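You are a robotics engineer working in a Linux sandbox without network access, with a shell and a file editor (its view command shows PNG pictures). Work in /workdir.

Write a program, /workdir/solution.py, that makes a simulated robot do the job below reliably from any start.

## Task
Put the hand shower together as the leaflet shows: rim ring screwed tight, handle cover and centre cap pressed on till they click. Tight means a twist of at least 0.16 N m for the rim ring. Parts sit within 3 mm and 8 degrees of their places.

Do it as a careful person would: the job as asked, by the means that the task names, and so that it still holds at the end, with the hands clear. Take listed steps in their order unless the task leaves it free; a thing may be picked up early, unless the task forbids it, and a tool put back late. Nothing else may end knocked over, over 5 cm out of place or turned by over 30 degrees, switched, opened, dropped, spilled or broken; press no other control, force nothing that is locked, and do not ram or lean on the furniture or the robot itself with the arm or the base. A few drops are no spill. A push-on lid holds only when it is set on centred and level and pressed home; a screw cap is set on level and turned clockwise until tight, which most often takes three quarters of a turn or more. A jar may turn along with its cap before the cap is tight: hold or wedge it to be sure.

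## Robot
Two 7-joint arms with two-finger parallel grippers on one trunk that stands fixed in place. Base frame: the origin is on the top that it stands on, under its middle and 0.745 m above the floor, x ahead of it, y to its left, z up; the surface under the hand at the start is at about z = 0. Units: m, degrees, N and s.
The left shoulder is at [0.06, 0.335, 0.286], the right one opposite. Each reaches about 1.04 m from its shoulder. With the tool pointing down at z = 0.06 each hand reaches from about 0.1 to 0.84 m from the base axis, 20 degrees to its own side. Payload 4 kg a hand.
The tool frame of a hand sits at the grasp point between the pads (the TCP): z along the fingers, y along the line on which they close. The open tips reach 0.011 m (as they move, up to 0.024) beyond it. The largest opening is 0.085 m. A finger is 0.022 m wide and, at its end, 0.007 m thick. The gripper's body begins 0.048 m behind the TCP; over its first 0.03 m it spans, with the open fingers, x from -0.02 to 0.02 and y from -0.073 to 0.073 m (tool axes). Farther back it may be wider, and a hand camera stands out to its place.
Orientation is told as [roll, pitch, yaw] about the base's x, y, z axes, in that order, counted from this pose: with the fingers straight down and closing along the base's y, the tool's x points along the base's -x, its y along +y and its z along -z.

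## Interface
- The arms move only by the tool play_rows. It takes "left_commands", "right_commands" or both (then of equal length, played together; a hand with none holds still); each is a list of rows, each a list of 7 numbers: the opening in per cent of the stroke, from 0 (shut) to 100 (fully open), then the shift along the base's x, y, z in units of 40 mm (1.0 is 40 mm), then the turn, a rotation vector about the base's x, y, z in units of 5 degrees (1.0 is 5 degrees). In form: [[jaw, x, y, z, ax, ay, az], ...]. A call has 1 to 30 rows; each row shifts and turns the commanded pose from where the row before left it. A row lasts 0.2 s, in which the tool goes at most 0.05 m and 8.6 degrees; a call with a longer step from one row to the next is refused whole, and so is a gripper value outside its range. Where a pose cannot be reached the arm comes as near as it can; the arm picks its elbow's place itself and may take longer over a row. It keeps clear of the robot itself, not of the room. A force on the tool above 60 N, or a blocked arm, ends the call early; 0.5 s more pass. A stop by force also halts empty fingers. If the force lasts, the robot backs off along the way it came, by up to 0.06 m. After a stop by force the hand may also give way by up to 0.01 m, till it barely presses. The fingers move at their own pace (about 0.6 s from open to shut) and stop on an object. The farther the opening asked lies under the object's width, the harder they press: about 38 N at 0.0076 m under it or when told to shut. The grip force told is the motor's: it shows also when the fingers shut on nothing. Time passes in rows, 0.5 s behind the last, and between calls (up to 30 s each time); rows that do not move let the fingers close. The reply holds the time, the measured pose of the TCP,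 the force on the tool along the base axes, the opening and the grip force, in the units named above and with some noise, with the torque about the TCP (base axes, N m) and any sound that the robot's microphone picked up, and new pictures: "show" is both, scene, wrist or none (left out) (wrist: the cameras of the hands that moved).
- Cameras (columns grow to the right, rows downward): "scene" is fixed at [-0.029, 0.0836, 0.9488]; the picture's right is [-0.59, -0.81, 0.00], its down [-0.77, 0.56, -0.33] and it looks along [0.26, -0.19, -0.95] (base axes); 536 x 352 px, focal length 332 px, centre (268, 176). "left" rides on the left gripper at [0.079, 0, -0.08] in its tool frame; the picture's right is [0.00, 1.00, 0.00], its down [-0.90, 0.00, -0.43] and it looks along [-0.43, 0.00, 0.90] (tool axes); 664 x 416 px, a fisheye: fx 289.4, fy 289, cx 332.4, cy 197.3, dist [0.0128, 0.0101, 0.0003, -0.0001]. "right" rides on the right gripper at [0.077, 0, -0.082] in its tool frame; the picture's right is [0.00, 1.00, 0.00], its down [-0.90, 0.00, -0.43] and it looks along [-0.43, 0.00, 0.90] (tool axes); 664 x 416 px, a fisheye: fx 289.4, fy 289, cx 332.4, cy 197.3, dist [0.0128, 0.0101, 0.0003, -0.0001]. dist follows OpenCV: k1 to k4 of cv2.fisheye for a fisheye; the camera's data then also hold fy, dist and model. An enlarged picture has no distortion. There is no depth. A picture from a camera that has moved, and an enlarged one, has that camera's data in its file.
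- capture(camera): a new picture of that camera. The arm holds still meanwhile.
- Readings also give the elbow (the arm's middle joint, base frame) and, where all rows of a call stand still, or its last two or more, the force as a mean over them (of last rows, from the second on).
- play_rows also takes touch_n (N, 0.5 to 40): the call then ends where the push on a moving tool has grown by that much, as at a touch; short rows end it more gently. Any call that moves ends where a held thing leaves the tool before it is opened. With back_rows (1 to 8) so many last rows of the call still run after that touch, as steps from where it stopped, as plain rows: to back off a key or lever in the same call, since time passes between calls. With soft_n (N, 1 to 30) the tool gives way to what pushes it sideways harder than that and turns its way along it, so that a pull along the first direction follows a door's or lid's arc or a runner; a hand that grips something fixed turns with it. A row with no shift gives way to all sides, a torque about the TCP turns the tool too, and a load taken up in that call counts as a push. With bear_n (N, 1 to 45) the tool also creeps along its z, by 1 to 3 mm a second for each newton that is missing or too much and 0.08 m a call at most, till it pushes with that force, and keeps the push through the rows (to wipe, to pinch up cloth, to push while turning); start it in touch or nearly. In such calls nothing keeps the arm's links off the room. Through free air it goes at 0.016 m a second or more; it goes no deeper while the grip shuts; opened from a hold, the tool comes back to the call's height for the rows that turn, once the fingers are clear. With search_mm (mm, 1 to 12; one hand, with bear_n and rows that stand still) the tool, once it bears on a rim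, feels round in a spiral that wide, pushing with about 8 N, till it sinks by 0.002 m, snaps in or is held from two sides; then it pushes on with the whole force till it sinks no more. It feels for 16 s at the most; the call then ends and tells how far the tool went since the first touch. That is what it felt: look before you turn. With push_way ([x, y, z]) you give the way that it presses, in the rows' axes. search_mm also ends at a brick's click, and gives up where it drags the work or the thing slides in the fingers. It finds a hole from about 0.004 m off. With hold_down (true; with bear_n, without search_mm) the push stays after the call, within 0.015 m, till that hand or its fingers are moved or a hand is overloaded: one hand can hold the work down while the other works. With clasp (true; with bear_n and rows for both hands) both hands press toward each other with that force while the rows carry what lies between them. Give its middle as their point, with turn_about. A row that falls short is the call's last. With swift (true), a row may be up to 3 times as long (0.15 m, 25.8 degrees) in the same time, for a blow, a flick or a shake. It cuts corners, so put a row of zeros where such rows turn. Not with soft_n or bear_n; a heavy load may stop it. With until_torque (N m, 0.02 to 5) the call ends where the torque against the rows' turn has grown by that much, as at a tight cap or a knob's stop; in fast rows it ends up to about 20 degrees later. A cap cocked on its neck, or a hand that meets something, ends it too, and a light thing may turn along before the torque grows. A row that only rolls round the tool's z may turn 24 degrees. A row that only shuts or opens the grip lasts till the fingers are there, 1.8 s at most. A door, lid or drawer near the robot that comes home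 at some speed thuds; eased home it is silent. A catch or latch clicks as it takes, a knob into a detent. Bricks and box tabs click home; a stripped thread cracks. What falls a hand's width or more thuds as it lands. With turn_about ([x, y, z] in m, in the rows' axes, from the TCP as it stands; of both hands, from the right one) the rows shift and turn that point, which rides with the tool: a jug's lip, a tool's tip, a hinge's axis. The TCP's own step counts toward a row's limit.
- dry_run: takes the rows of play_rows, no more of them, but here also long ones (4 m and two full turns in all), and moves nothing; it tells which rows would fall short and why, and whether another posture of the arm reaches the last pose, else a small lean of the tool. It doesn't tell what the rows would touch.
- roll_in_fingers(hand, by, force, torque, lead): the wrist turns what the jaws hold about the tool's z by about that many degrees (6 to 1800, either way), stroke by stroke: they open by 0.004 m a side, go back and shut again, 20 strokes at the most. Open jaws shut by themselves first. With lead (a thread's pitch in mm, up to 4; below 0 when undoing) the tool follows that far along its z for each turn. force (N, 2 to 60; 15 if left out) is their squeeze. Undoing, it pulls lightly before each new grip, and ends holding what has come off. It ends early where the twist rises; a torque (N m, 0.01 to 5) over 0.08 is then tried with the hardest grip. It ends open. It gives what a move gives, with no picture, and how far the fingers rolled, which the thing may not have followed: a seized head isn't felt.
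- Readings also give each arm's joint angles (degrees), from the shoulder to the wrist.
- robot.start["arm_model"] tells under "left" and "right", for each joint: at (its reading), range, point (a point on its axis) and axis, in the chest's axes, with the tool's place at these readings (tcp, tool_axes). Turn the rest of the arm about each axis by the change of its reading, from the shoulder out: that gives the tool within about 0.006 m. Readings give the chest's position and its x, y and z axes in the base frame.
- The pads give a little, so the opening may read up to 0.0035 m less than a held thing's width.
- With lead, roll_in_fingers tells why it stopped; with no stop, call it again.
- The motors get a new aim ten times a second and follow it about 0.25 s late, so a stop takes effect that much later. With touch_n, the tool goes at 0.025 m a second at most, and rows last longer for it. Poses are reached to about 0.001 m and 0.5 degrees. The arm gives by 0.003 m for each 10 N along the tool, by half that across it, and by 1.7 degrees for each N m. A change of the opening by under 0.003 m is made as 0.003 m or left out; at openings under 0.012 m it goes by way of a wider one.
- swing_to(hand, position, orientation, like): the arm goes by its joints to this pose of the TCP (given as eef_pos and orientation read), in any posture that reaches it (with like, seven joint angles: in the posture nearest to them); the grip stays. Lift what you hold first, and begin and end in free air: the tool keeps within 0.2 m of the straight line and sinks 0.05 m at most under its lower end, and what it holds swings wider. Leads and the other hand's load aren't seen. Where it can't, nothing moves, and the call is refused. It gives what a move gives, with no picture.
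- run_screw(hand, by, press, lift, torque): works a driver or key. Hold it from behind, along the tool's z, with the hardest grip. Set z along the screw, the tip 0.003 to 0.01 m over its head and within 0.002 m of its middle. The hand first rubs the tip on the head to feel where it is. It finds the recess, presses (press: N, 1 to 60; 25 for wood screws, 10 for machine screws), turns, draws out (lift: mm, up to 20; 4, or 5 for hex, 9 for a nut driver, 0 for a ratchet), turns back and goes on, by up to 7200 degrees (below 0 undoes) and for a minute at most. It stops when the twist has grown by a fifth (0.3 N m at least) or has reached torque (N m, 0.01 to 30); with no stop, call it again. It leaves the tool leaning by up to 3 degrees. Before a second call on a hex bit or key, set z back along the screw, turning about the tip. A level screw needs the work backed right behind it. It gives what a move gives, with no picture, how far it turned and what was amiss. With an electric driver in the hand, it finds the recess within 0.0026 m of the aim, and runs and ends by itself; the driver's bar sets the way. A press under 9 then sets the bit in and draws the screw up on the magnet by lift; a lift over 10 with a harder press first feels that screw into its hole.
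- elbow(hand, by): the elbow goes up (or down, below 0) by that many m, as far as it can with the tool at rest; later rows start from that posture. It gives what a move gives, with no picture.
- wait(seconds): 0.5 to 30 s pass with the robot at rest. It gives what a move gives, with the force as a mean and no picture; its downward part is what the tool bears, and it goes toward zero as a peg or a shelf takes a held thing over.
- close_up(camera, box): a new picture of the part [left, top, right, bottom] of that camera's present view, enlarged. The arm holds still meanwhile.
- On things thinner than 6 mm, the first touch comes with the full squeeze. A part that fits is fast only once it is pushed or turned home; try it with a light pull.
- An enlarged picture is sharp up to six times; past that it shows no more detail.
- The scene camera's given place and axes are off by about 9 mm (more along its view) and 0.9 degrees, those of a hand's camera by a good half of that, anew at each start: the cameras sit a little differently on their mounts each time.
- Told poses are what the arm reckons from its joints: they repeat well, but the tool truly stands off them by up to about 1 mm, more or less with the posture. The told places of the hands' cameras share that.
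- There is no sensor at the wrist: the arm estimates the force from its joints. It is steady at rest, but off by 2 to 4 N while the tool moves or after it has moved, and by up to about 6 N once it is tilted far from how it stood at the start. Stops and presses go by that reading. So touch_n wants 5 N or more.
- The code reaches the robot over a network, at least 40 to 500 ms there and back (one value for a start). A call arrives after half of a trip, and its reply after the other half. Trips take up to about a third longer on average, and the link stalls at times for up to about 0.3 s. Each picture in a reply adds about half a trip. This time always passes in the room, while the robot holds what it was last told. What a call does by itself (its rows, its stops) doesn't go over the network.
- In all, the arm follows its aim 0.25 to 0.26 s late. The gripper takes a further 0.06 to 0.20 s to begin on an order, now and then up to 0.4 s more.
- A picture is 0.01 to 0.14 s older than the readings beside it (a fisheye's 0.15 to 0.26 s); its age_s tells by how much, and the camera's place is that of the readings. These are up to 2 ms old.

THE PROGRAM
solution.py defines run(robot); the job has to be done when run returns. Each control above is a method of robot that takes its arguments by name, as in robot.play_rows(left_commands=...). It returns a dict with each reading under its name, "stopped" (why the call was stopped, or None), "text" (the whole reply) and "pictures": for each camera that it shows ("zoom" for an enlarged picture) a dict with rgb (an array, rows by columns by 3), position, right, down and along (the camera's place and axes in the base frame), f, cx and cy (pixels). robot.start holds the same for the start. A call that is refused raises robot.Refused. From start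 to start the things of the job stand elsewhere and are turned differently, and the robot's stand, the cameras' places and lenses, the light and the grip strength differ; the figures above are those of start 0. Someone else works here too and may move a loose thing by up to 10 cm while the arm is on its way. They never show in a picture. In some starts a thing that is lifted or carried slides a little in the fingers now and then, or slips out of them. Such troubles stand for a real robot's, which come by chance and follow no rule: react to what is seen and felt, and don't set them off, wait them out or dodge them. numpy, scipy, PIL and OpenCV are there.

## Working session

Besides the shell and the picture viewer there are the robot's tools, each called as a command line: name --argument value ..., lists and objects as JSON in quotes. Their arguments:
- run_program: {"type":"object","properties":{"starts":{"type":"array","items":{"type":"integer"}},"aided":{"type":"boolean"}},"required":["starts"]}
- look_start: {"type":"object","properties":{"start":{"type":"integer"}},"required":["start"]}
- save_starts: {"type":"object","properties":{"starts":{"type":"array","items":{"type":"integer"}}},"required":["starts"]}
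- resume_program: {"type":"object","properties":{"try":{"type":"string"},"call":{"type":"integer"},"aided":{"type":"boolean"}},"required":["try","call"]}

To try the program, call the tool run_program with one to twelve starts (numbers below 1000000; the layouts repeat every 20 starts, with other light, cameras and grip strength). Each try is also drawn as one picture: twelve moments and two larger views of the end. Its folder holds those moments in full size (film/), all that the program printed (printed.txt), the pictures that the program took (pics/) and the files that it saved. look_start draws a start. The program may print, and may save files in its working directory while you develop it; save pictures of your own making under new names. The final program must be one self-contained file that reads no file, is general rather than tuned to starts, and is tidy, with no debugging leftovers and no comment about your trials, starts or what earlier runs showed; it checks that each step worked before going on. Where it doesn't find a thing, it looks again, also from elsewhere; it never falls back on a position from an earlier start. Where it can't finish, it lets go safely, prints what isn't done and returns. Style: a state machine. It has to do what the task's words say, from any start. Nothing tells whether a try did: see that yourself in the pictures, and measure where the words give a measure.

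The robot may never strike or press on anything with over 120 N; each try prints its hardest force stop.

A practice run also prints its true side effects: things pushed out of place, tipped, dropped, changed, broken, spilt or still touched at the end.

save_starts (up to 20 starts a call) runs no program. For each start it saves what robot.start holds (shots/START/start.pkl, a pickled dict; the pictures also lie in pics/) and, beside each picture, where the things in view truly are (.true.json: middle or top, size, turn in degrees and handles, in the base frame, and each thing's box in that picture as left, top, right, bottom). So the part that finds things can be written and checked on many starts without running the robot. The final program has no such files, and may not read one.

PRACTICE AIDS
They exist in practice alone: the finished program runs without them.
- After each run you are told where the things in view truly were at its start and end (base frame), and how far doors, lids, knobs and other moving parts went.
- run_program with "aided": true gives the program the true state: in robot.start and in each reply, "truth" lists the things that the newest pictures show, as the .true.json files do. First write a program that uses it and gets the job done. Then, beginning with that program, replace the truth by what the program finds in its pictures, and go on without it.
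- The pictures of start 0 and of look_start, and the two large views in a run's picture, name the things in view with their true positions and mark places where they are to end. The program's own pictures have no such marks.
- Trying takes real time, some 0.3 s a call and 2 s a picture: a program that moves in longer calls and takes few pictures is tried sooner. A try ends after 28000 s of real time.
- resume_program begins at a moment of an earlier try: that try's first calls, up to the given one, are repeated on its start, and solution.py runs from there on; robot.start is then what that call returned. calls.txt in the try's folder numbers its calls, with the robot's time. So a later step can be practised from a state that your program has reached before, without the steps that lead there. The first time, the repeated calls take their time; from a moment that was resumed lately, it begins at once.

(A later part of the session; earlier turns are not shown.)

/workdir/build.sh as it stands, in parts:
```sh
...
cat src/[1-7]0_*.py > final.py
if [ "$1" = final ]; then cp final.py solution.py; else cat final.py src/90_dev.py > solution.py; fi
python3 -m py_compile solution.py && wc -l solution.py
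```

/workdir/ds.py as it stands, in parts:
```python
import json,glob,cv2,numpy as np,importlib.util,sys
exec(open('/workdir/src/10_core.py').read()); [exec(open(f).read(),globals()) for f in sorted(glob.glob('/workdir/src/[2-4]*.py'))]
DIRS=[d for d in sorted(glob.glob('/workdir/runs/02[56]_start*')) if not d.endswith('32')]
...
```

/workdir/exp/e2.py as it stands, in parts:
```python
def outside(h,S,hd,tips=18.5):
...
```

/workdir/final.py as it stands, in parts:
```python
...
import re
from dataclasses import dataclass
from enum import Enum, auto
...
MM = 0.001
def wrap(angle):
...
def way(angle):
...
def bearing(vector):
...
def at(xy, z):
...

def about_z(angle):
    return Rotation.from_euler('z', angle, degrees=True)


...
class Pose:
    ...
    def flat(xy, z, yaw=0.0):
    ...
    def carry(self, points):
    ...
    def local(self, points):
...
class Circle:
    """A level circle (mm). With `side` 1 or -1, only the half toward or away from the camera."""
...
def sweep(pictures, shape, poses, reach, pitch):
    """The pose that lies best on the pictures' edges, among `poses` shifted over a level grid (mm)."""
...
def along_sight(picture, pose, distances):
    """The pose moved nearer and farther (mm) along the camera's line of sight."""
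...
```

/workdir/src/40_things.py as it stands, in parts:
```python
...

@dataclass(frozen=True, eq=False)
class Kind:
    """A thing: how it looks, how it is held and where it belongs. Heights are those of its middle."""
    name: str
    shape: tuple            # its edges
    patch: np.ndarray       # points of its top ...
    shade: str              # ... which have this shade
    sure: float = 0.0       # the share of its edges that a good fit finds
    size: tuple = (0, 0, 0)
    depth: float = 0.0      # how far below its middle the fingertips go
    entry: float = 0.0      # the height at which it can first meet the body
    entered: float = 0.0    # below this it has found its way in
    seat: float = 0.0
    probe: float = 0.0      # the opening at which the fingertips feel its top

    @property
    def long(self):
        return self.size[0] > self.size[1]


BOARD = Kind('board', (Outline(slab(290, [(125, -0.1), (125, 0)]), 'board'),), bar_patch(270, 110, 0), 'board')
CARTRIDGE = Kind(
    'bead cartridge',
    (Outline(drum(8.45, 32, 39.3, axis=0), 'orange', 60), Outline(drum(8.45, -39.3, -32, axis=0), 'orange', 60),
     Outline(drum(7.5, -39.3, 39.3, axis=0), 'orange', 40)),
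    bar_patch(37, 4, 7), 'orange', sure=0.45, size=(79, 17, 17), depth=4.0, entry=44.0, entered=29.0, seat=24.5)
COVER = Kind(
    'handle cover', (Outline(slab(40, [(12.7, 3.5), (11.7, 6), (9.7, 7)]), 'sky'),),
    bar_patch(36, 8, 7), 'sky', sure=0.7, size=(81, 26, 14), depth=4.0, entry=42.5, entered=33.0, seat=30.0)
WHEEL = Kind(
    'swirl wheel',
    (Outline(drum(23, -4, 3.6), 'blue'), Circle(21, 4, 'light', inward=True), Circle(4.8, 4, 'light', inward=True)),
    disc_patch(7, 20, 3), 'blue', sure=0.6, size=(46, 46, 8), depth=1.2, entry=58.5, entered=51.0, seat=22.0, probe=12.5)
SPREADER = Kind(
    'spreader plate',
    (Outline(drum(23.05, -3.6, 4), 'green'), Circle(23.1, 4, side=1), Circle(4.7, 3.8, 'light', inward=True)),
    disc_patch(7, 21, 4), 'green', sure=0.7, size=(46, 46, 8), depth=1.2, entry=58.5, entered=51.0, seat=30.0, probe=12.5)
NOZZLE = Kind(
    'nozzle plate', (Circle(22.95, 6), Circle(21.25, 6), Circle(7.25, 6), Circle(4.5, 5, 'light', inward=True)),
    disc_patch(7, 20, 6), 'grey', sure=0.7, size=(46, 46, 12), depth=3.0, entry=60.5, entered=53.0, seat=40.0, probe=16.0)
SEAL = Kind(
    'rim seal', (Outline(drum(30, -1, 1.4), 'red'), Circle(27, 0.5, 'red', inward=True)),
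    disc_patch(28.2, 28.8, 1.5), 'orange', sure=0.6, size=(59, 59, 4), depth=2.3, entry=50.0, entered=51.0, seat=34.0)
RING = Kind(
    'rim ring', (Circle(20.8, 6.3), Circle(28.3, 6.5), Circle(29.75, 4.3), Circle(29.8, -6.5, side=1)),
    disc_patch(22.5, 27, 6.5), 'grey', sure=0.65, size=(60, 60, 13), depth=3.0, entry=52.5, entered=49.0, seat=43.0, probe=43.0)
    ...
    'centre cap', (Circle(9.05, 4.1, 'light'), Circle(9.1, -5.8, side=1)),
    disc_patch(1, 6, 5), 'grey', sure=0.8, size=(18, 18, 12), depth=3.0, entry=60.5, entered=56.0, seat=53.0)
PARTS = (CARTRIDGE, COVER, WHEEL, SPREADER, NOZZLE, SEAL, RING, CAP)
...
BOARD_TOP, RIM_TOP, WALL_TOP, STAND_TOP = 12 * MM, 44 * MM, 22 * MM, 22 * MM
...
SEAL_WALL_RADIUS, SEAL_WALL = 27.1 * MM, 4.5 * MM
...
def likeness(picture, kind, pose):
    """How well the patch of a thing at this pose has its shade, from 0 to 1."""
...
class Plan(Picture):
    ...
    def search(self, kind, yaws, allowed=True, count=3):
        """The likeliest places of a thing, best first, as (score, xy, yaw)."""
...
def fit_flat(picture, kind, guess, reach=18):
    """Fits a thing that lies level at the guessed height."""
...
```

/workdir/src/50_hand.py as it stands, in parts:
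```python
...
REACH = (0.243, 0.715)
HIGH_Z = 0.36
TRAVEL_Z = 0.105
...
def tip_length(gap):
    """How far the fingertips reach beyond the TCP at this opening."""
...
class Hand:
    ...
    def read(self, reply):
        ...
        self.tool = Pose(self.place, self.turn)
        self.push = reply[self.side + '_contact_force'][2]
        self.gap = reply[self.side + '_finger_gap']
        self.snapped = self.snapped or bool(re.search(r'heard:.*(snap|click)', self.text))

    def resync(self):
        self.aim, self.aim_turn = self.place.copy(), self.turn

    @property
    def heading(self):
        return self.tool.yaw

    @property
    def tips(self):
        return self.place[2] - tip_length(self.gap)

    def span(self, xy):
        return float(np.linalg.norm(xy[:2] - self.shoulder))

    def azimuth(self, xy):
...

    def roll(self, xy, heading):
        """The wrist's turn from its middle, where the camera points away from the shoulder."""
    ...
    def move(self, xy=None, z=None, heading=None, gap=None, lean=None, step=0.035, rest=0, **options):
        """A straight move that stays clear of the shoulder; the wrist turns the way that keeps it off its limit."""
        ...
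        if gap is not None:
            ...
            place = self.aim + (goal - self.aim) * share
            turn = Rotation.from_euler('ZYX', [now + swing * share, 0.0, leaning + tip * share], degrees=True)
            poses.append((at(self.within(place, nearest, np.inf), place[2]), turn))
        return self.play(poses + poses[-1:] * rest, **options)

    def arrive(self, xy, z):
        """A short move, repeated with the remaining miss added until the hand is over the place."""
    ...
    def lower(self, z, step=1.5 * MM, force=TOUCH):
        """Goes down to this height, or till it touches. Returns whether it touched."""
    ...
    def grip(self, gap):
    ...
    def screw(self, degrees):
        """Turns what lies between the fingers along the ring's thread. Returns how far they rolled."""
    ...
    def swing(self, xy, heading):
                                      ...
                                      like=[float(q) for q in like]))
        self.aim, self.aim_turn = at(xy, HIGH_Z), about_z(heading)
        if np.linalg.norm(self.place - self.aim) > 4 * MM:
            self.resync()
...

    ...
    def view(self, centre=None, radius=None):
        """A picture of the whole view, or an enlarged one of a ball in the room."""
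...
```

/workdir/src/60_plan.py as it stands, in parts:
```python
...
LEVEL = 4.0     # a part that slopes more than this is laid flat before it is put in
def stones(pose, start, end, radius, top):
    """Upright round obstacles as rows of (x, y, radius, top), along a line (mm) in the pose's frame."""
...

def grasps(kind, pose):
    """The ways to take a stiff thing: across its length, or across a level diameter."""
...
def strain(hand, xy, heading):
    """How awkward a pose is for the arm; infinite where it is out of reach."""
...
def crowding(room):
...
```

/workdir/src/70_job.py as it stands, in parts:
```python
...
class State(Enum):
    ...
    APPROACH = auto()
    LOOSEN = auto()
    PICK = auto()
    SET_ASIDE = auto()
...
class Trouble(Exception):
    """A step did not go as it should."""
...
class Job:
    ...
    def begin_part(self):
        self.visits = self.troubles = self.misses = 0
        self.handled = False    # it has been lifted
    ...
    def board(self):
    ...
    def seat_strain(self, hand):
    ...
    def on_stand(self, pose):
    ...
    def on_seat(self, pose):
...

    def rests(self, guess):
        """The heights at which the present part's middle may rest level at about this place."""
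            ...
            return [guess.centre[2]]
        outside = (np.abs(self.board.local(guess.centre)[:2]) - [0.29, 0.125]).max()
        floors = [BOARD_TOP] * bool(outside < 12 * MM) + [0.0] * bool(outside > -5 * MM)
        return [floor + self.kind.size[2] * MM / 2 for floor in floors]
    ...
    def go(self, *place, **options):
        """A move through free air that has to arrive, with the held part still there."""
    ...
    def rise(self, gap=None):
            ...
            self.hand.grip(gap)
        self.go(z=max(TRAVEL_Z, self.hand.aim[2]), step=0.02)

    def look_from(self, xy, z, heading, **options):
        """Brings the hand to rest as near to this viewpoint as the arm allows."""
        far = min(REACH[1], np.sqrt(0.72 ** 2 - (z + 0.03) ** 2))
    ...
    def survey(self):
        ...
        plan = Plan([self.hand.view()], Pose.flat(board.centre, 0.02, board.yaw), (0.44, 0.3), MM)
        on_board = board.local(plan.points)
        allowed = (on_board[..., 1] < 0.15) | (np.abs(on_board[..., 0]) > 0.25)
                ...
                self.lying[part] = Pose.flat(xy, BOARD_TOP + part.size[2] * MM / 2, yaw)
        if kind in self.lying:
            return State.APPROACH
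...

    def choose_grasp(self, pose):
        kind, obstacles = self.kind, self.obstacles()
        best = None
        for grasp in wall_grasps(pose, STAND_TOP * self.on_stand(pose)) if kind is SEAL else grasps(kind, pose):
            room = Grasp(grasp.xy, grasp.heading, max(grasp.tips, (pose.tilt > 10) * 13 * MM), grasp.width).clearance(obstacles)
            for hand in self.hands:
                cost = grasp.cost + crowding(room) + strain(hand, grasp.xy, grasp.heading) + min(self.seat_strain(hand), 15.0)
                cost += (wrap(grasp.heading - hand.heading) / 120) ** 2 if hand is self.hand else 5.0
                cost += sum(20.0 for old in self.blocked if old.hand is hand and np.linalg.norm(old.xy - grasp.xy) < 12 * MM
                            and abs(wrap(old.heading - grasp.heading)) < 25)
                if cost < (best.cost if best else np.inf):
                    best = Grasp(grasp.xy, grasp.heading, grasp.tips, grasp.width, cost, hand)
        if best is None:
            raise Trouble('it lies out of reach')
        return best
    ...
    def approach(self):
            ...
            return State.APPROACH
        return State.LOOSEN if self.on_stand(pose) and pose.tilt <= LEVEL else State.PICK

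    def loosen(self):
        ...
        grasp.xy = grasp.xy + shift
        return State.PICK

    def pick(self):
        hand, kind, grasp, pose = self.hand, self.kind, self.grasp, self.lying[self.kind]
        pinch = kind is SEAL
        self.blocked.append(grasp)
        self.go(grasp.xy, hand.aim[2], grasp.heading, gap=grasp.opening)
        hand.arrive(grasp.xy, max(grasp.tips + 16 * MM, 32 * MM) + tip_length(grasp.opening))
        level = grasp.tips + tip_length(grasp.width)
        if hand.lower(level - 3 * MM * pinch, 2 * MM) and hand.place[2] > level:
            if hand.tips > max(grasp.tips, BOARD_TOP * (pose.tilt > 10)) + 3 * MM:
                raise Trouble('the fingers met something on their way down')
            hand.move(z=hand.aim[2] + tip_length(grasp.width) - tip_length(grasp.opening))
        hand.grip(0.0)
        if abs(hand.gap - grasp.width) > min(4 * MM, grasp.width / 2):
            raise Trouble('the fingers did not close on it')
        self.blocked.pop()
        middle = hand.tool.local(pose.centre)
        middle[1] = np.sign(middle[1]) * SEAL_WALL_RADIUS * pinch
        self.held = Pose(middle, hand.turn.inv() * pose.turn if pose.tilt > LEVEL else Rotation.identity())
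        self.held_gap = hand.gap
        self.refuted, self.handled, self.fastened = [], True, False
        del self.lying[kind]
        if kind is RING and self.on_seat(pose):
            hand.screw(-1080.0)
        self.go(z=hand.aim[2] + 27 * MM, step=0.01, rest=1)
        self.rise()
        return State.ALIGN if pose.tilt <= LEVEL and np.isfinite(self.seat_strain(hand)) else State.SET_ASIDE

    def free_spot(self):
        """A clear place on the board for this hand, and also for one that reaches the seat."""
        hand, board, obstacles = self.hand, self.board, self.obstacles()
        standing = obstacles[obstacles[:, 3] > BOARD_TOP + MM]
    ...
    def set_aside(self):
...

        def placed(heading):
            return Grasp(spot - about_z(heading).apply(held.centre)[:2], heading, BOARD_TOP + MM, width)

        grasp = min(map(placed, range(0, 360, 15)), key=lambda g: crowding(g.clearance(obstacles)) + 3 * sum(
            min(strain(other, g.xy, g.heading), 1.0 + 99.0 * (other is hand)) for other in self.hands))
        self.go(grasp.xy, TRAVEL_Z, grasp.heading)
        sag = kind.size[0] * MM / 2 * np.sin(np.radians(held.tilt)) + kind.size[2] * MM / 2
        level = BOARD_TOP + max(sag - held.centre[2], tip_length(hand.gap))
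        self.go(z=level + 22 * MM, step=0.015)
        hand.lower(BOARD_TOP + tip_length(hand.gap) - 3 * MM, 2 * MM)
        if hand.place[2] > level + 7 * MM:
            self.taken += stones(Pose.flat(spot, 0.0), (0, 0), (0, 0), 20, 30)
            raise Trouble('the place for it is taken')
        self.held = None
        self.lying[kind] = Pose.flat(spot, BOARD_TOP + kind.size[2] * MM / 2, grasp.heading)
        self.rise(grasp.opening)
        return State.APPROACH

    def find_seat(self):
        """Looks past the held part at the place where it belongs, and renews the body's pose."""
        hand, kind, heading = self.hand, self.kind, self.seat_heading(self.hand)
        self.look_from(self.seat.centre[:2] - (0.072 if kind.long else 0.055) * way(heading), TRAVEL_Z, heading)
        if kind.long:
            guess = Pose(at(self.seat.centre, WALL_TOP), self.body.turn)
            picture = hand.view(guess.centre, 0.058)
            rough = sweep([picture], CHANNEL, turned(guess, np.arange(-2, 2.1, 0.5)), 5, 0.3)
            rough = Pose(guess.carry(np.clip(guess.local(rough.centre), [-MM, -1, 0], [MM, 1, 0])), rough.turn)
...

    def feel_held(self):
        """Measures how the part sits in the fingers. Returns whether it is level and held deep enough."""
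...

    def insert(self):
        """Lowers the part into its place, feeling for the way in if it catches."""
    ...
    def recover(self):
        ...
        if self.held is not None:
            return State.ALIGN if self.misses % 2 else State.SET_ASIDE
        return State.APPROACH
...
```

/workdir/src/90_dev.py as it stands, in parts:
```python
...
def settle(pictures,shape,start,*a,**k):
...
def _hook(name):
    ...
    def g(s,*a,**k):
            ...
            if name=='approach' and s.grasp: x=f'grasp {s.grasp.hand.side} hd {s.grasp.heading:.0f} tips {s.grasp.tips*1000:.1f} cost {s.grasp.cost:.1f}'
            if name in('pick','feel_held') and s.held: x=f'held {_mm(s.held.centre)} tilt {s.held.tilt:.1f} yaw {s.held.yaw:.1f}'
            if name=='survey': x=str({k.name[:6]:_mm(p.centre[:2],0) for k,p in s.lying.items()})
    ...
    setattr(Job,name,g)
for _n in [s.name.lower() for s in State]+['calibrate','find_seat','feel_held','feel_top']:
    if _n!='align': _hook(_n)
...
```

```bash
cd /workdir && python3 - <<'E'
def sub(p,a,b,n=1):
    s=open(p).read(); assert s.count(a)>=1,(p,a); assert n!=1 or s.count(a)==1,(p,a,s.count(a)); open(p,'w').write(s.replace(a,b))
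def between(p,a,b,new):
    s=open(p).read(); i=s.index(a); j=s.index(b,i); open(p,'w').write(s[:i]+new+s[j:])
C,T,H,P,J='src/10_core.py','src/40_things.py','src/50_hand.py','src/60_plan.py','src/70_job.py'
sub(C,'''def about_z(angle):
    return Rotation.from_euler('z', angle, degrees=True)
''','''def about_z(angle, lean=0.0):
    """Turned about the vertical, and then leaning about its own x."""
    return Rotation.from_euler('ZYX', [angle, 0.0, lean], degrees=True)
''')
sub(H,'''            turn = Rotation.from_euler('ZYX', [now + swing * share, 0.0, leaning + tip * share], degrees=True)
''','''            turn = about_z(now + swing * share, leaning + tip * share)
''')
sub(H,'''        self.aim, self.aim_turn = at(xy, HIGH_Z), about_z(heading)
''','''        self.aim, self.aim_turn, self.lean = at(xy, HIGH_Z), about_z(heading), 0.0
''')
sub(H,'''    @property
    def tips(self):''','''    @property
    def level(self):
        """The tool's frame without its lean."""
        return Pose(self.place, about_z(self.heading) if self.lean else self.turn)

    @property
    def tips(self):''')
sub(T,'''    probe: float = 0.0      # the opening at which the fingertips feel its top
''','''    probe: float = 0.0      # the opening at which the fingertips feel its top
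    shaded: tuple = ()      # its edges in the shadow of the hand, where they differ
''')
sub(T,'''entry=60.5, entered=56.0, seat=53.0)''','''entry=60.5, entered=56.0, seat=53.0,
    shaded=(Circle(9.05, 4.1), Circle(9.1, -5.8, side=1)))''')
between(P,'@dataclass\nclass Grasp','def grasps(','''@dataclass
class Grasp:
    """Where the fingertips go, and how the hand stands."""
    xy: np.ndarray
    heading: float
    tips: float
    width: float
    cost: float = 0.0
    lean: float = 0.0
    hand: Hand = None

    @property
    def opening(self):
        return self.width + (6.5 if self.lean else 11.5 if self.width < 10 * MM else 9) * MM

    @property
    def frame(self):
        return Pose(at(self.xy, self.tips), about_z(self.heading, self.lean))

    @property
    def place(self):
        """Where the TCP goes."""
        return self.frame.carry(np.array([0.0, 0.0, tip_length(self.width)]))

    def clearance(self, obstacles):
        """The least room between the open hand and the obstacles that are high enough to meet it."""
        inner, outer = self.width / 2 / MM + 1.5, self.opening / 2 / MM
        boxes = np.array([(-11, 11, inner, outer + 7, 0), (-12, 12, inner, outer + 15, 7), (-20, 20, inner, outer + 33, 27),
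                          (-40, 40, 0, 73, 66), (0, 105, 0, 40, 73)]) * MM
        tops = np.column_stack([obstacles[:, :2], np.minimum(obstacles[:, 3], self.tips + 0.12)])
        along, across, above = self.frame.local(tops).T
        across, room = np.abs(across), np.inf
        for back, front, near, far, height in boxes:
            distance = np.hypot(along - np.clip(along, back, front), across - np.clip(across, near, far))
            room = min(room, (distance - obstacles[:, 2])[above > height].min(initial=np.inf))
        return room


def wall_grasps(pose, on_stand):
    """The ways to pinch the seal's wall: near its highest point if it slopes, and leaning where the stand's spigot fills it."""
    found = []
    for angle, side in product(range(0, 360, 15), (-1, 1)):
        wall = pose.carry(at(SEAL_WALL_RADIUS * way(angle), 0.0))
        outward = bearing(wall - pose.centre)
        grasp = Grasp(wall[:2], outward - 90 * side, max(wall[2] - SEAL.depth * MM, STAND_TOP * on_stand), SEAL_WALL)
        if pose.tilt > LEVEL:
            grasp.cost = (wrap(outward - bearing(-pose.up)) / 20) ** 2
        elif on_stand:
            grasp.xy, grasp.tips, grasp.lean = wall[:2] - 0.9 * MM * way(outward), STAND_TOP - 2 * MM, -35.0 * side
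        found.append(grasp)
    return found


''')
sub('src/10_core.py','from dataclasses import dataclass','from dataclasses import dataclass, replace')
sub(J,'    LOOSEN = auto()\n','')
between(J,'    def choose_grasp','        if best is None:','''    def choose_grasp(self, pose):
        kind, obstacles = self.kind, self.obstacles()
        best = None
        for grasp in wall_grasps(pose, self.on_stand(pose)) if kind is SEAL else grasps(kind, pose):
            room = replace(grasp, tips=max(grasp.tips, (pose.tilt > 10) * 13 * MM)).clearance(obstacles)
            for hand in self.hands:
                cost = grasp.cost + crowding(room) + strain(hand, grasp.place, grasp.heading) + min(self.seat_strain(hand), 15.0)
                cost += (wrap(grasp.heading - hand.heading) / 120) ** 2 if hand is self.hand else 5.0
                cost += (hand.roll(grasp.xy, grasp.heading) / 30) ** 2 * bool(grasp.lean)
                cost += sum(20.0 for old in self.blocked if old.hand is hand and np.linalg.norm(old.xy - grasp.xy) < 12 * MM
                            and abs(wrap(old.heading - grasp.heading)) < 25)
                if cost < (best.cost if best else np.inf):
                    best = replace(grasp, cost=cost, hand=hand)
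''')
between(J,'        return State.LOOSEN if','    def free_spot','''        return State.PICK

    def pick(self):
        hand, kind, grasp, pose = self.hand, self.kind, self.grasp, self.lying[self.kind]
        pinch, place = kind is SEAL, grasp.place
        opened = tip_length(grasp.opening) - tip_length(grasp.width)
        self.blocked.append(grasp)
        self.go(place[:2], hand.aim[2], grasp.heading, gap=grasp.opening, lean=grasp.lean)
        hand.arrive(place[:2], place[2] + opened + max(16 * MM, 32 * MM - grasp.tips))
        if hand.lower(place[2] - 3 * MM * pinch, 2 * MM) and hand.place[2] > place[2]:
            if hand.place[2] - place[2] - opened > max(0.0, BOARD_TOP * (pose.tilt > 10) - grasp.tips) + 3 * MM:
                raise Trouble('the fingers met something on their way down')
            hand.move(z=hand.aim[2] - opened)
        hand.grip(0.0)
        if abs(hand.gap - grasp.width) > min(4 * MM, grasp.width / 2):
            raise Trouble('the fingers did not close on it')
        self.blocked.pop()
        middle = hand.level.local(pose.centre)
        if not hand.lean:
            middle[1] = np.sign(middle[1]) * SEAL_WALL_RADIUS * pinch
        self.held = Pose(middle, hand.level.turn.inv() * pose.turn if pose.tilt > LEVEL else Rotation.identity())
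        self.held_gap = hand.gap
        self.refuted, self.handled, self.fastened = [], True, False
        del self.lying[kind]
        if kind is RING and self.on_seat(pose):
            hand.screw(-1080.0)
        self.go(z=hand.aim[2] + 27 * MM, step=0.01, rest=1)
        self.rise()
        ready = pose.tilt <= LEVEL and not hand.lean and np.isfinite(self.seat_strain(hand))
        return State.ALIGN if ready else State.SET_ASIDE

''')
between(J,'        def placed(heading):','    def find_seat','''        def placed(heading):
            xy = spot + about_z(heading).apply(fingertips - held.centre)[:2]
            return Grasp(xy, heading, BOARD_TOP + (6 if hand.lean else 1) * MM, width, lean=hand.lean)

        def cost(grasp):
            strains = sum(min(strain(other, grasp.place, grasp.heading), 1.0 + 99.0 * (other is hand)) for other in self.hands)
            turning = (hand.roll(grasp.xy, grasp.heading) / 30) ** 2 * bool(hand.lean)
            return crowding(grasp.clearance(obstacles)) + 3 * strains + turning

        fingertips = about_z(0.0, hand.lean).apply([0.0, 0.0, -tip_length(width)])
        grasp = min(map(placed, range(0, 360, 15)), key=cost)
        self.go(grasp.place[:2], TRAVEL_Z, grasp.heading)
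        sag = kind.size[0] * MM / 2 * np.sin(np.radians(held.tilt)) + kind.size[2] * MM / 2
        level = max(BOARD_TOP + sag - held.centre[2], grasp.place[2] - MM)
        self.go(z=level + 22 * MM, step=0.015)
        hand.lower(grasp.place[2] - 4 * MM, 2 * MM)
        if hand.place[2] > level + 7 * MM:
            self.taken += stones(Pose.flat(spot, 0.0), (0, 0), (0, 0), 20, 30)
            raise Trouble('the place for it is taken')
        self.held = None
        self.asides += 1
        self.lying[kind] = Pose.flat(spot, BOARD_TOP + kind.size[2] * MM / 2, grasp.heading)
        self.rise(grasp.opening + 5 * MM * bool(hand.lean))
        return State.APPROACH

''')
between(J,'    def feel_held','    def insert','''    def measure_held(self):
        """Measures how the part sits in the fingers. Returns whether it is level and held deep enough."""
        hand, kind, shape = self.hand, self.kind, self.kind.shaded or self.kind.shape
        guess = Pose(hand.tool.carry(self.held.centre), hand.turn)
        picture = hand.view(guess.centre, kind.size[0] * MM / 2 + 0.012)
        rough = sweep([picture], shape, along_sight(picture, guess, (0, -2, 2, 4, 6, 8)), 6, 0.5)
        free = settle([picture], shape, rough, (2, 2, 3, 3 * (kind is SEAL), 4, 2 * kind.long), frame=hand.turn)
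        if free.support < 0.7 * kind.sure:
            return False
        pose = free.pose
        sight = pose.centre - picture.place
        drop = guess.centre[2] - pose.centre[2]
        if abs(drop) < 2 * MM and pose.tilt < 3:
            pose = Pose.flat(pose.centre + 0.5 * sight * drop / sight[2], pose.centre[2] + 0.5 * drop, pose.yaw)
            pose = settle([picture], shape, pose, (1, 1, 0, 0, 0, kind.long), (0.6, 0.5)).pose
        self.held = Pose(hand.tool.local(pose.centre), hand.turn.inv() * pose.turn)
        return pose.tilt < (3.5 if kind.long else 5) and pose.centre[2] + kind.size[2] * MM / 2 > hand.tips + 2 * MM

    def align(self):
        """Carries the part to the body, and measures both."""
        self.find_seat()
        return State.INSERT if self.measure_held() or self.asides % 4 == 3 else State.SET_ASIDE

''')
sub(J,'self.visits = self.troubles = self.misses = 0','self.visits = self.troubles = self.misses = self.asides = 0')
sub(J,'''        self.go(z=max(TRAVEL_Z, self.hand.aim[2]), step=0.02)
''','''        self.go(z=max(TRAVEL_Z, self.hand.aim[2]), step=0.02)
        if self.hand.lean and self.held is None:
            self.go(lean=0.0)
''')
sub(J,'''            return State.ALIGN if self.misses % 2 else State.SET_ASIDE''','''            return State.ALIGN if self.misses % 2 and not hand.lean else State.SET_ASIDE''')
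between(J,'        on_board = board.local(plan.points)','        if kind in self.lying:','''        u, v, _ = np.moveaxis(board.local(plan.points), -1, 0)

        def distance(xy):
            return np.linalg.norm(plan.points[..., :2] - xy[:2], axis=2)

        reached = [(distance(hand.shoulder) > REACH[0]) & (distance(hand.shoulder) < REACH[1]) for hand in self.hands]
        allowed = ((v < 0.15) | (np.abs(u) > 0.25)) & np.any(reached, axis=0) & (distance(np.zeros(2)) > 0.1)
        allowed &= distance(self.body.centre) > 22 * MM
        self.lying = {}
        for part in self.todo:
            where = np.all([allowed] + [distance(xy) > 15 * MM for xy in self.refuted * (part is kind)], axis=0)
            for score, xy, yaw in plan.search(part, board.yaw + np.arange(0.0, 180.0, 7.5) if part.long else [0.0], where):
                pose = Pose.flat(xy, BOARD_TOP + part.size[2] * MM / 2, yaw)
                if score > (0.45 if part.shade == 'grey' else 0.18) and (self.outside(xy) < 0 or self.confirm(part, pose)):
                    self.lying[part] = pose
                    break
''')
sub(J,'''    def choose_grasp(''','''    def confirm(self, part, guess):
        """Whether an enlarged picture from afar shows this part beside the board."""
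        picture = self.hand.view(guess.centre, part.size[0] * MM / 2 + 0.03)
        sighting = fit_flat(picture, part, Pose.flat(guess.centre, part.size[2] * MM / 2, guess.yaw))
        return likeness(picture, part, sighting.pose) > 0.5 and sighting.support > (0.9 if part.shade == 'grey' else 0.3) * part.sure

    def choose_grasp(''')
sub(J,'''        outside = (np.abs(self.board.local(guess.centre)[:2]) - [0.29, 0.125]).max()
''','''        outside = self.outside(guess.centre)
''')
sub(J,'''    def rests(self, guess):''','''    def outside(self, xy):
        """How far this place lies beyond the board's edge."""
        return (np.abs(self.board.local(at(xy, 0.0))[:2]) - [0.29, 0.125]).max()

    def rests(self, guess):''')
s=open('src/90_dev.py').read().replace('feel_held','measure_held'); open('src/90_dev.py','w').write(s)
E
sed -i "s/'calibrate','find_seat'/'calibrate','confirm','find_seat'/" src/90_dev.py; sed -i 's/^FIRST=0/FIRST=0/' src/90_dev.py; ./build.sh && python3 -c "
import ast,sys
exec(open('/workdir/final.py').read()); print(about_z(30).as_euler('xyz',degrees=True), Grasp(np.zeros(2),0.,.02,.0045,lean=-35.).place)"
```

```text
1446 solution.py
[ 0.  0. 30.] [0.         0.01424676 0.04034649]
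```

run_program --starts '[21,24]' --aided true

```text
start 21: the program ran to its end; ended at 815 s after 417 calls; force stops 0; side effects: shower body is still touched; shower seal is still touched; picture: runs/032_start21/film.png
truly, at the start (base frame, m): bead cartridge middle [0.524, -0.223, 0.02], turned -129.0 degrees; swirl wheel middle [0.21, 0.067, 0.016], turned 165.0 degrees; spreader plate middle [0.289, -0.238, 0.016], turned 139.0 degrees; nozzle plate middle [0.323, 0.013, 0.018], turned -60.0 degrees; rim seal middle [0.177, -0.014, 0.022], turned -45.0 degrees; handle cover middle [0.552, -0.299, 0.019], turned -141.0 degrees; rim ring middle [0.374, -0.303, 0.019], turned 79.0 degrees; centre cap middle [0.491, -0.166, 0.018], turned 2.0 degrees; hand shower leaflet middle [0.53, 0.044, 0.133], turned -47.0 degrees; shower body middle [0.376, -0.178, 0.033], turned -45.0 degrees; hand shower board middle [0.368, -0.142, 0.015], turned -45.0 degrees
truly, at the end (base frame, m): bead cartridge middle [0.357, -0.564, 0.308], turned -171.0 degrees; swirl wheel middle [0.263, -0.578, 0.308], turned -151.0 degrees; spreader plate middle [0.263, -0.577, 0.316], turned -165.0 degrees; nozzle plate middle [0.263, -0.577, 0.326], turned -5.0 degrees; rim seal middle [0.251, -0.592, 0.321], turned 100.0 degrees; handle cover middle [0.358, -0.563, 0.314], turned -171.0 degrees; rim ring middle [0.374, -0.303, 0.019], turned 79.0 degrees; centre cap middle [0.492, -0.166, 0.018], turned 2.0 degrees; shower body middle [0.33, -0.567, 0.317], turned 9.0 degrees
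bead cartridge: it slipped out of the fingers
handle cover: it slipped out of the fingers
rim seal: it slipped out of the fingers
rim seal: it does not sit right
rim seal: the fingers did not close on it
rim seal: the fingers did not close on it
rim seal: the fingers did not close on it
rim seal: the fingers did not close on it
rim seal: it is not where it was seen
rim seal: it is not in its place
rim seal: it is not in its place
rim seal: it does not sit right
rim seal: the fingers did not close on it
rim seal: the fingers did not close on it
rim seal: the fingers did not close on it
rim seal: the fingers did not close on it
rim seal: the fingers did not close on it
Not done: rim seal, rim ring, centre cap

start 24: the program ran to its end; ended at 565 s after 324 calls; force stops 0; side effects: none; picture: runs/032_start24/film.png
truly, at the start (base frame, m): bead cartridge middle [0.433, -0.344, 0.021], turned -52.0 degrees; swirl wheel middle [0.253, 0.153, 0.014], turned -97.0 degrees; spreader plate middle [0.27, -0.091, 0.016], turned 27.0 degrees; nozzle plate middle [0.299, 0.009, 0.018], turned -67.0 degrees; rim seal middle [0.177, -0.014, 0.022], turned -45.0 degrees; handle cover middle [0.57, -0.272, 0.019], turned 126.0 degrees; rim ring middle [0.33, -0.254, 0.019], turned 75.0 degrees; centre cap middle [0.395, -0.107, 0.018], turned 7.0 degrees; hand shower leaflet middle [0.55, 0.041, 0.133], turned -45.0 degrees; shower body middle [0.376, -0.178, 0.033], turned -45.0 degrees; hand shower board middle [0.368, -0.141, 0.015], turned -45.0 degrees; blue pyjama top middle [0.794, -0.28, 0.039], its own corners (two of the hem, then the upper outer ends) [[0.778, -0.468, 0.002], [0.981, -0.263, 0.002], [0.859, -0.246, 0.047], [0.758,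 -0.34, 0.047]], the middle of its top edge [0.866, -0.35, 0.047], 43% lying open
truly, at the end (base frame, m): bead cartridge middle [0.397, -0.196, 0.024], turned -45.0 degrees; swirl wheel middle [0.33, -0.13, 0.022], turned 161.0 degrees; spreader plate middle [0.33, -0.13, 0.03], turned -3.0 degrees; nozzle plate middle [0.33, -0.13, 0.04], turned -68.0 degrees; rim seal middle [0.329, -0.13, 0.034], turned -32.0 degrees; handle cover middle [0.397, -0.198, 0.03], turned 135.0 degrees; rim ring middle [0.329, -0.13, 0.043], turned 76.0 degrees; centre cap middle [0.329, -0.13, 0.053], turned -16.0 degrees
centre cap: it is not where it was seen
The hand shower is assembled.
```

```bash
cd /workdir && grep -v "^\[.*\]       fit" runs/032_start21/log.txt | grep -v "the force on the tool changed by" | cut -c1-215 | awk '/bead cartridge|handle cover/ && /slipped|survey|approach|pick|recover/ || /rim seal/ || /left the tool/ || seal {print} /approach rim seal/{seal=1}' | head -110
```

```text
[17 48s] survey bead cartridge -> APPROACH | l [334.7, -176.6, 299.5] hd 45 gap 85.2 {'bead c': [525.0, -222.0], 'handle': [553.0, -298.0], 'swirl ': [213.0, 68.0], 'spread': [291.0, -236.0], 'nozzle': [325.0, 15.0]
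[30 90s] approach bead cartridge -> PICK | r [525.0, -222.9, 105.6] hd 53 gap 85.2 grasp right hd 51 tips 16.5 cost 5.1 TRUE [524.0, -223.0, 20.0] tilt 11 yaw -129.0
[39 106s]     play_rows {} -> stopped in row 4 (right hand): the held thing left the tool; the commanded pose is now the measured one
[39 106s] pick bead cartridge -> !! it slipped out of the fingers | r [511.9, -238.2, 69.4] hd 51 gap 0.0  TRUE [517.0, -219.0, 21.0] tilt 55 yaw -130.0
[41 108s] recover bead cartridge -> APPROACH | r [512.2, -238.6, 105.2] hd 51 gap 10.0  TRUE [517.0, -219.0, 21.0] tilt 56 yaw -130.0
[41 108s] approach bead cartridge -> SURVEY | r [512.2, -238.6, 105.2] hd 51 gap 10.0 grasp right hd 51 tips 16.5 cost 5.1 TRUE [517.0, -219.0, 21.0] tilt 56 yaw -130.0
[43 111s] survey bead cartridge -> APPROACH | r [333.2, -177.0, 300.6] hd 46 gap 84.8 {'bead c': [520.0, -218.0], 'handle': [555.0, -297.0], 'swirl ': [212.0, 68.0], 'spread': [292.0, -236.0], 'nozzle': [324.0, 16.0
[45 121s] approach bead cartridge -> PICK | r [519.8, -217.7, 104.9] hd 53 gap 84.8 grasp right hd 50 tips 16.5 cost 4.5 TRUE [517.0, -219.0, 21.0] tilt 56 yaw -130.0
[51 133s] pick bead cartridge -> ALIGN | r [509.1, -229.7, 105.7] hd 50 gap 16.8 held [14.0, -0.0, -21.2] tilt 0.0 yaw 0.0 TRUE [518.0, -220.0, 84.0] tilt 56 yaw -129.0
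[73 171s] approach handle cover -> PICK | r [555.5, -298.7, 104.6] hd 38 gap 85.2 grasp right hd 40 tips 15.0 cost 0.7 TRUE [552.0, -299.0, 19.0] tilt 0 yaw -141.0
[83 188s] pick handle cover -> ALIGN | r [554.0, -299.1, 104.8] hd 39 gap 26.0 held [-0.1, 0.0, -20.2] tilt 0.0 yaw 0.0 TRUE [553.0, -300.0, 85.0] tilt 0 yaw -141.0
[84 190s]     play_rows {} -> stopped in row 5 (right hand): the held thing left the tool; the commanded pose is now the measured one
[84 190s] find_seat handle cover -> !! it slipped out of the fingers | r [473.4, -242.4, 105.4] hd 6 gap 0.0 seat [397.0, -199.7, 30.0] TRUE [503.0, -265.0, 19.0] tilt 0 yaw -160.0
[86 192s] recover handle cover -> APPROACH | r [473.3, -242.3, 105.2] hd 6 gap 10.0  TRUE [503.0, -265.0, 19.0] tilt 0 yaw -160.0
[86 192s] approach handle cover -> SURVEY | r [473.3, -242.3, 105.2] hd 6 gap 10.0 grasp right hd 40 tips 15.0 cost 0.7 TRUE [503.0, -265.0, 19.0] tilt 0 yaw -160.0
[88 195s] survey handle cover -> APPROACH | r [332.9, -177.3, 300.1] hd 45 gap 85.2 {'handle': [506.0, -263.0], 'swirl ': [212.0, 68.0], 'spread': [292.0, -237.0], 'nozzle': [324.0, 15.0], 'rim se': [178.0, -13.0], 
[90 201s] approach handle cover -> PICK | r [506.3, -263.1, 104.4] hd 22 gap 85.2 grasp right hd 20 tips 15.0 cost 0.6 TRUE [503.0, -265.0, 19.0] tilt 0 yaw -160.0
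[100 218s] pick handle cover -> ALIGN | r [504.0, -264.7, 104.9] hd 20 gap 26.0 held [0.6, -0.0, -20.1] tilt 0.0 yaw 0.0 TRUE [504.0, -265.0, 85.0] tilt 0 yaw -160.0
[220 422s] approach rim seal -> PICK | r [178.1, -14.6, 104.9] hd 60 gap 84.8 grasp right hd 60 tips 20.0 cost 0.1 TRUE [177.0, -14.0, 22.0] tilt 0 yaw -45.0
[227 434s]       lower from [212.4, -34.3, 56.3] to 37.3: touch=False at [213.2, -34.3, 38.4] tips 13.5
[230 439s] pick rim seal -> SET_ASIDE | r [212.5, -33.5, 105.5] hd 60 gap 5.2 held [0.4, 39.4, -17.9] tilt 0.0 yaw 0.0 TRUE [178.0, -14.0, 88.0] tilt 1 yaw -46.0
[233 446s]       lower from [307.8, -54.6, 59.4] to 34.3: touch=False at [307.9, -54.7, 35.8] tips 10.9 part z 17.9
[236 451s] set_aside rim seal -> APPROACH | r [307.9, -54.9, 105.7] hd 75 gap 16.0  TRUE [270.0, -44.0, 14.0] tilt 0 yaw -31.0
[238 453s] approach rim seal -> PICK | r [270.2, -43.9, 106.1] hd 60 gap 85.2 grasp right hd 60 tips 11.7 cost 0.1 TRUE [270.0, -44.0, 14.0] tilt 0 yaw -31.0
[245 465s]       lower from [247.0, -30.7, 57.7] to 33.5: touch=False at [247.0, -30.9, 36.2] tips 11.4
[248 470s] pick rim seal -> ALIGN | r [246.4, -31.7, 106.4] hd 60 gap 4.0 held [0.1, -27.1, -22.2] tilt 0.0 yaw 0.0 TRUE [270.0, -45.0, 84.0] tilt 0 yaw -30.0
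[249 472s]     play_rows {} -> stopped in row 5 (right hand): the held thing left the tool; the commanded pose is now the measured one
[249 472s] find_seat rim seal -> !! it slipped out of the fingers | r [297.0, -167.2, 105.9] hd 60 gap 0.0 seat [330.1, -130.3, 34.0] TRUE [307.0, -123.0, 35.0] tilt 47 yaw -38.0
[251 474s] recover rim seal -> APPROACH | r [296.9, -167.4, 106.0] hd 60 gap 10.0  TRUE [307.0, -123.0, 35.0] tilt 47 yaw -38.0
[251 474s] approach rim seal -> SURVEY | r [296.9, -167.4, 106.0] hd 60 gap 10.0 grasp right hd 60 tips 11.7 cost 0.1 TRUE [307.0, -123.0, 35.0] tilt 47 yaw -38.0
[253 477s] survey rim seal -> CHECK | r [333.5, -176.1, 300.0] hd 45 gap 85.2 {'rim ri': [376.0, -304.0], 'centre': [495.0, -165.0]} TRUE [307.0, -123.0, 35.0] tilt 47 yaw -38.0
[253 477s] check rim seal -> CHECK_SEAL | r [333.5, -176.1, 300.0] hd 45 gap 85.2  TRUE [307.0, -123.0, 35.0] tilt 47 yaw -38.0
[257 483s] check_seal rim seal -> !! it does not sit right | r [237.9, -151.5, 115.1] hd 45 gap 85.2  TRUE [307.0, -123.0, 35.0] tilt 47 yaw -38.0
[258 486s] recover rim seal -> APPROACH | r [238.0, -151.5, 115.1] hd 45 gap 85.2  TRUE [307.0, -123.0, 35.0] tilt 47 yaw -38.0
[262 490s] approach rim seal -> PICK | r [354.5, -157.5, 115.1] hd 73 gap 85.2 grasp right hd 95 tips 50.3 cost 55.4 TRUE [307.0, -123.0, 35.0] tilt 47 yaw -38.0
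[269 502s]       lower from [328.0, -120.5, 91.2] to 72.1: touch=False at [328.2, -120.3, 72.2] tips 47.4
[270 504s] pick rim seal -> !! the fingers did not close on it | r [328.3, -120.2, 72.4] hd 95 gap 8.0  TRUE [308.0, -127.0, 36.0] tilt 45 yaw -28.0
[272 508s] recover rim seal -> APPROACH | r [328.1, -120.2, 105.3] hd 95 gap 17.6  TRUE [307.0, -127.0, 35.0] tilt 46 yaw -28.0
[276 516s] approach rim seal -> PICK | r [355.7, -98.7, 115.3] hd -85 gap 85.2 grasp right hd 55 tips 51.9 cost 50.0 TRUE [307.0, -127.0, 35.0] tilt 46 yaw -28.0
[282 530s]       lower from [324.3, -138.7, 92.8] to 73.7: touch=False at [324.0, -138.4, 73.4] tips 48.6
[283 532s] pick rim seal -> !! the fingers did not close on it | r [324.0, -138.3, 73.7] hd 55 gap 8.0  TRUE [308.0, -125.0, 36.0] tilt 44 yaw -23.0
[285 535s] recover rim seal -> APPROACH | r [323.5, -138.6, 105.1] hd 55 gap 18.0  TRUE [308.0, -124.0, 36.0] tilt 45 yaw -20.0
[292 552s] approach rim seal -> PICK | l [359.7, -139.5, 115.5] hd -124 gap 85.2 grasp left hd -130 tips 52.0 cost 49.2 TRUE [308.0, -124.0, 36.0] tilt 45 yaw -20.0
[299 565s]       lower from [324.5, -137.3, 93.1] to 73.8: touch=False at [324.7, -137.2, 74.2] tips 49.4
[300 567s] pick rim seal -> !! the fingers did not close on it | l [324.3, -137.2, 74.3] hd -131 gap 8.0  TRUE [309.0, -124.0, 37.0] tilt 43 yaw 11.0
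[302 570s] recover rim seal -> APPROACH | l [324.3, -137.2, 105.9] hd -131 gap 17.6  TRUE [310.0, -121.0, 36.0] tilt 43 yaw 10.0
[306 578s] approach rim seal -> PICK | l [333.3, -172.9, 114.9] hd 50 gap 85.2 grasp left hd 41 tips 51.4 cost 50.7 TRUE [310.0, -121.0, 36.0] tilt 43 yaw 10.0
[313 591s]       lower from [323.3, -136.2, 92.6] to 73.2: touch=False at [323.1, -136.4, 73.5] tips 48.7
[314 592s] pick rim seal -> !! the fingers did not close on it | l [323.2, -136.5, 74.0] hd 41 gap 8.0  TRUE [310.0, -121.0, 37.0] tilt 42 yaw 5.0
[316 595s] recover rim seal -> APPROACH | l [323.2, -135.9, 105.3] hd 41 gap 17.6  TRUE [309.0, -120.0, 35.0] tilt 47 yaw 6.0
[318 600s] approach rim seal -> !! it is not where it was seen | l [309.0, -121.5, 105.3] hd -99 gap 85.2 grasp left hd 41 tips 51.4 cost 50.7 TRUE [309.0, -120.0, 35.0] tilt 47 yaw 6.0
[319 602s] recover rim seal -> APPROACH | l [308.9, -121.5, 105.2] hd -99 gap 85.2  TRUE [309.0, -120.0, 35.0] tilt 47 yaw 6.0
[319 602s] approach rim seal -> SURVEY | l [308.9, -121.5, 105.2] hd -99 gap 85.2 grasp left hd 41 tips 51.4 cost 50.7 TRUE [309.0, -120.0, 35.0] tilt 47 yaw 6.0
[321 607s] survey rim seal -> CHECK | l [212.1, -114.4, 270.4] hd 45 gap 85.2 {'rim ri': [377.0, -304.0], 'centre': [495.0, -166.0]} TRUE [309.0, -120.0, 35.0] tilt 47 yaw 6.0
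[321 607s] check rim seal -> CHECK_SEAL | l [212.1, -114.4, 270.4] hd 45 gap 85.2  TRUE [309.0, -120.0, 35.0] tilt 47 yaw 6.0
[323 611s] check_seal rim seal -> !! it is not in its place | l [270.5, -116.6, 105.3] hd -15 gap 85.2  TRUE [309.0, -120.0, 35.0] tilt 47 yaw 6.0
[324 612s] recover rim seal -> APPROACH | l [270.5, -116.6, 105.4] hd -15 gap 85.2  TRUE [309.0, -120.0, 35.0] tilt 47 yaw 6.0
[324 612s] approach rim seal -> SURVEY | l [270.5, -116.6, 105.4] hd -15 gap 85.2 grasp left hd 41 tips 51.4 cost 50.7 TRUE [309.0, -120.0, 35.0] tilt 47 yaw 6.0
[326 615s] survey rim seal -> CHECK | l [366.1, -244.2, 270.3] hd 45 gap 85.2 {'rim ri': [375.0, -303.0], 'centre': [493.0, -165.0]} TRUE [309.0, -120.0, 35.0] tilt 47 yaw 6.0
[326 615s] check rim seal -> CHECK_SEAL | l [366.1, -244.2, 270.3] hd 45 gap 85.2  TRUE [309.0, -120.0, 35.0] tilt 47 yaw 6.0
[328 620s] check_seal rim seal -> !! it is not in its place | l [270.2, -116.4, 106.0] hd -15 gap 85.2  TRUE [309.0, -120.0, 35.0] tilt 47 yaw 6.0
[329 621s] recover rim seal -> APPROACH | l [270.3, -116.5, 106.0] hd -15 gap 85.2  TRUE [309.0, -120.0, 35.0] tilt 47 yaw 6.0
[329 621s] approach rim seal -> SURVEY | l [270.3, -116.5, 106.0] hd -15 gap 85.2 grasp left hd 41 tips 51.4 cost 50.7 TRUE [309.0, -120.0, 35.0] tilt 47 yaw 6.0
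[331 624s] survey rim seal -> CHECK | l [381.0, -128.3, 340.8] hd 45 gap 85.2 {'rim ri': [375.0, -304.0], 'centre': [493.0, -166.0]} TRUE [309.0, -120.0, 35.0] tilt 47 yaw 6.0
[331 624s] check rim seal -> CHECK_SEAL | l [381.0, -128.3, 340.8] hd 45 gap 85.2  TRUE [309.0, -120.0, 35.0] tilt 47 yaw 6.0
[335 630s] check_seal rim seal -> !! it does not sit right | l [238.2, -160.0, 115.6] hd -15 gap 85.2  TRUE [309.0, -120.0, 35.0] tilt 47 yaw 6.0
[336 633s] recover rim seal -> APPROACH | l [238.2, -159.9, 115.7] hd -15 gap 85.2  TRUE [309.0, -120.0, 35.0] tilt 47 yaw 6.0
[340 639s] approach rim seal -> PICK | l [360.9, -109.3, 115.9] hd -99 gap 85.2 grasp left hd -107 tips 51.1 cost 64.1 TRUE [309.0, -120.0, 35.0] tilt 47 yaw 6.0
[347 652s]       lower from [328.0, -125.1, 92.7] to 72.9: touch=False at [327.9, -124.0, 73.5] tips 48.7
[348 654s] pick rim seal -> !! the fingers did not close on it | l [329.4, -124.2, 74.0] hd -107 gap 8.0  TRUE [309.0, -123.0, 37.0] tilt 43 yaw 16.0
[350 657s] recover rim seal -> APPROACH | l [327.7, -124.7, 106.0] hd -107 gap 17.6  TRUE [309.0, -122.0, 36.0] tilt 45 yaw 17.0
[354 661s] approach rim seal -> PICK | l [350.5, -154.5, 115.6] hd -149 gap 85.2 grasp left hd -79 tips 50.7 cost 60.9 TRUE [309.0, -122.0, 36.0] tilt 45 yaw 17.0
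[361 675s]       lower from [330.1, -117.9, 92.2] to 72.5: touch=False at [329.6, -117.7, 73.3] tips 48.5
[362 677s] pick rim seal -> !! the fingers did not close on it | l [327.3, -118.4, 73.7] hd -79 gap 7.2  TRUE [308.0, -127.0, 36.0] tilt 45 yaw 32.0
[364 680s] recover rim seal -> APPROACH | l [330.3, -117.9, 106.4] hd -79 gap 17.2  TRUE [307.0, -127.0, 35.0] tilt 46 yaw 32.0
[368 688s] approach rim seal -> APPROACH | l [354.1, -150.8, 115.3] hd 82 gap 85.2 grasp right hd -79 tips 51.6 cost 59.0 TRUE [307.0, -127.0, 35.0] tilt 46 yaw 32.0
[375 712s] approach rim seal -> PICK | r [352.9, -96.5, 114.6] hd -79 gap 84.8 grasp right hd -73 tips 51.5 cost 51.5 TRUE [307.0, -127.0, 35.0] tilt 46 yaw 32.0
[382 724s]       lower from [327.3, -121.4, 92.6] to 73.4: touch=False at [327.4, -121.6, 73.2] tips 48.4
[383 726s] pick rim seal -> !! the fingers did not close on it | r [326.8, -121.7, 73.4] hd -73 gap 8.0  TRUE [307.0, -131.0, 36.0] tilt 44 yaw 43.0
[385 730s] recover rim seal -> APPROACH | r [327.9, -121.8, 105.4] hd -73 gap 17.6  TRUE [307.0, -131.0, 36.0] tilt 44 yaw 43.0
[392 751s] approach rim seal -> PICK | l [345.1, -165.9, 115.5] hd 66 gap 85.2 grasp left hd 75 tips 51.0 cost 55.9 TRUE [307.0, -131.0, 36.0] tilt 44 yaw 43.0
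[396 760s]       lower from [327.9, -136.4, 92.5] to 72.9: touch=False at [326.8, -136.8, 73.0] tips 48.2
[397 762s] pick rim seal -> !! the fingers did not close on it | l [327.3, -137.0, 73.7] hd 75 gap 8.0  TRUE [308.0, -128.0, 36.0] tilt 43 yaw 36.0
[399 766s] recover rim seal -> APPROACH | l [326.6, -137.4, 106.5] hd 75 gap 18.0  TRUE [307.0, -128.0, 36.0] tilt 44 yaw 36.0
[406 787s] approach rim seal -> PICK | r [361.9, -124.2, 114.1] hd -105 gap 85.2 grasp right hd -104 tips 52.7 cost 66.1 TRUE [307.0, -128.0, 36.0] tilt 44 yaw 36.0
[413 800s]       lower from [327.0, -132.9, 93.2] to 74.5: touch=False at [326.9, -133.1, 74.2] tips 49.4
[414 803s] pick rim seal -> !! the fingers did not close on it | r [327.1, -133.0, 74.2] hd -104 gap 8.0  TRUE [308.0, -127.0, 36.0] tilt 45 yaw 33.0
[417 814s] finish rim seal -> None | r [265.6, -579.9, 360.6] hd -50 gap 8.0  TRUE [251.0, -592.0, 322.0] tilt 46 yaw 100.0
```

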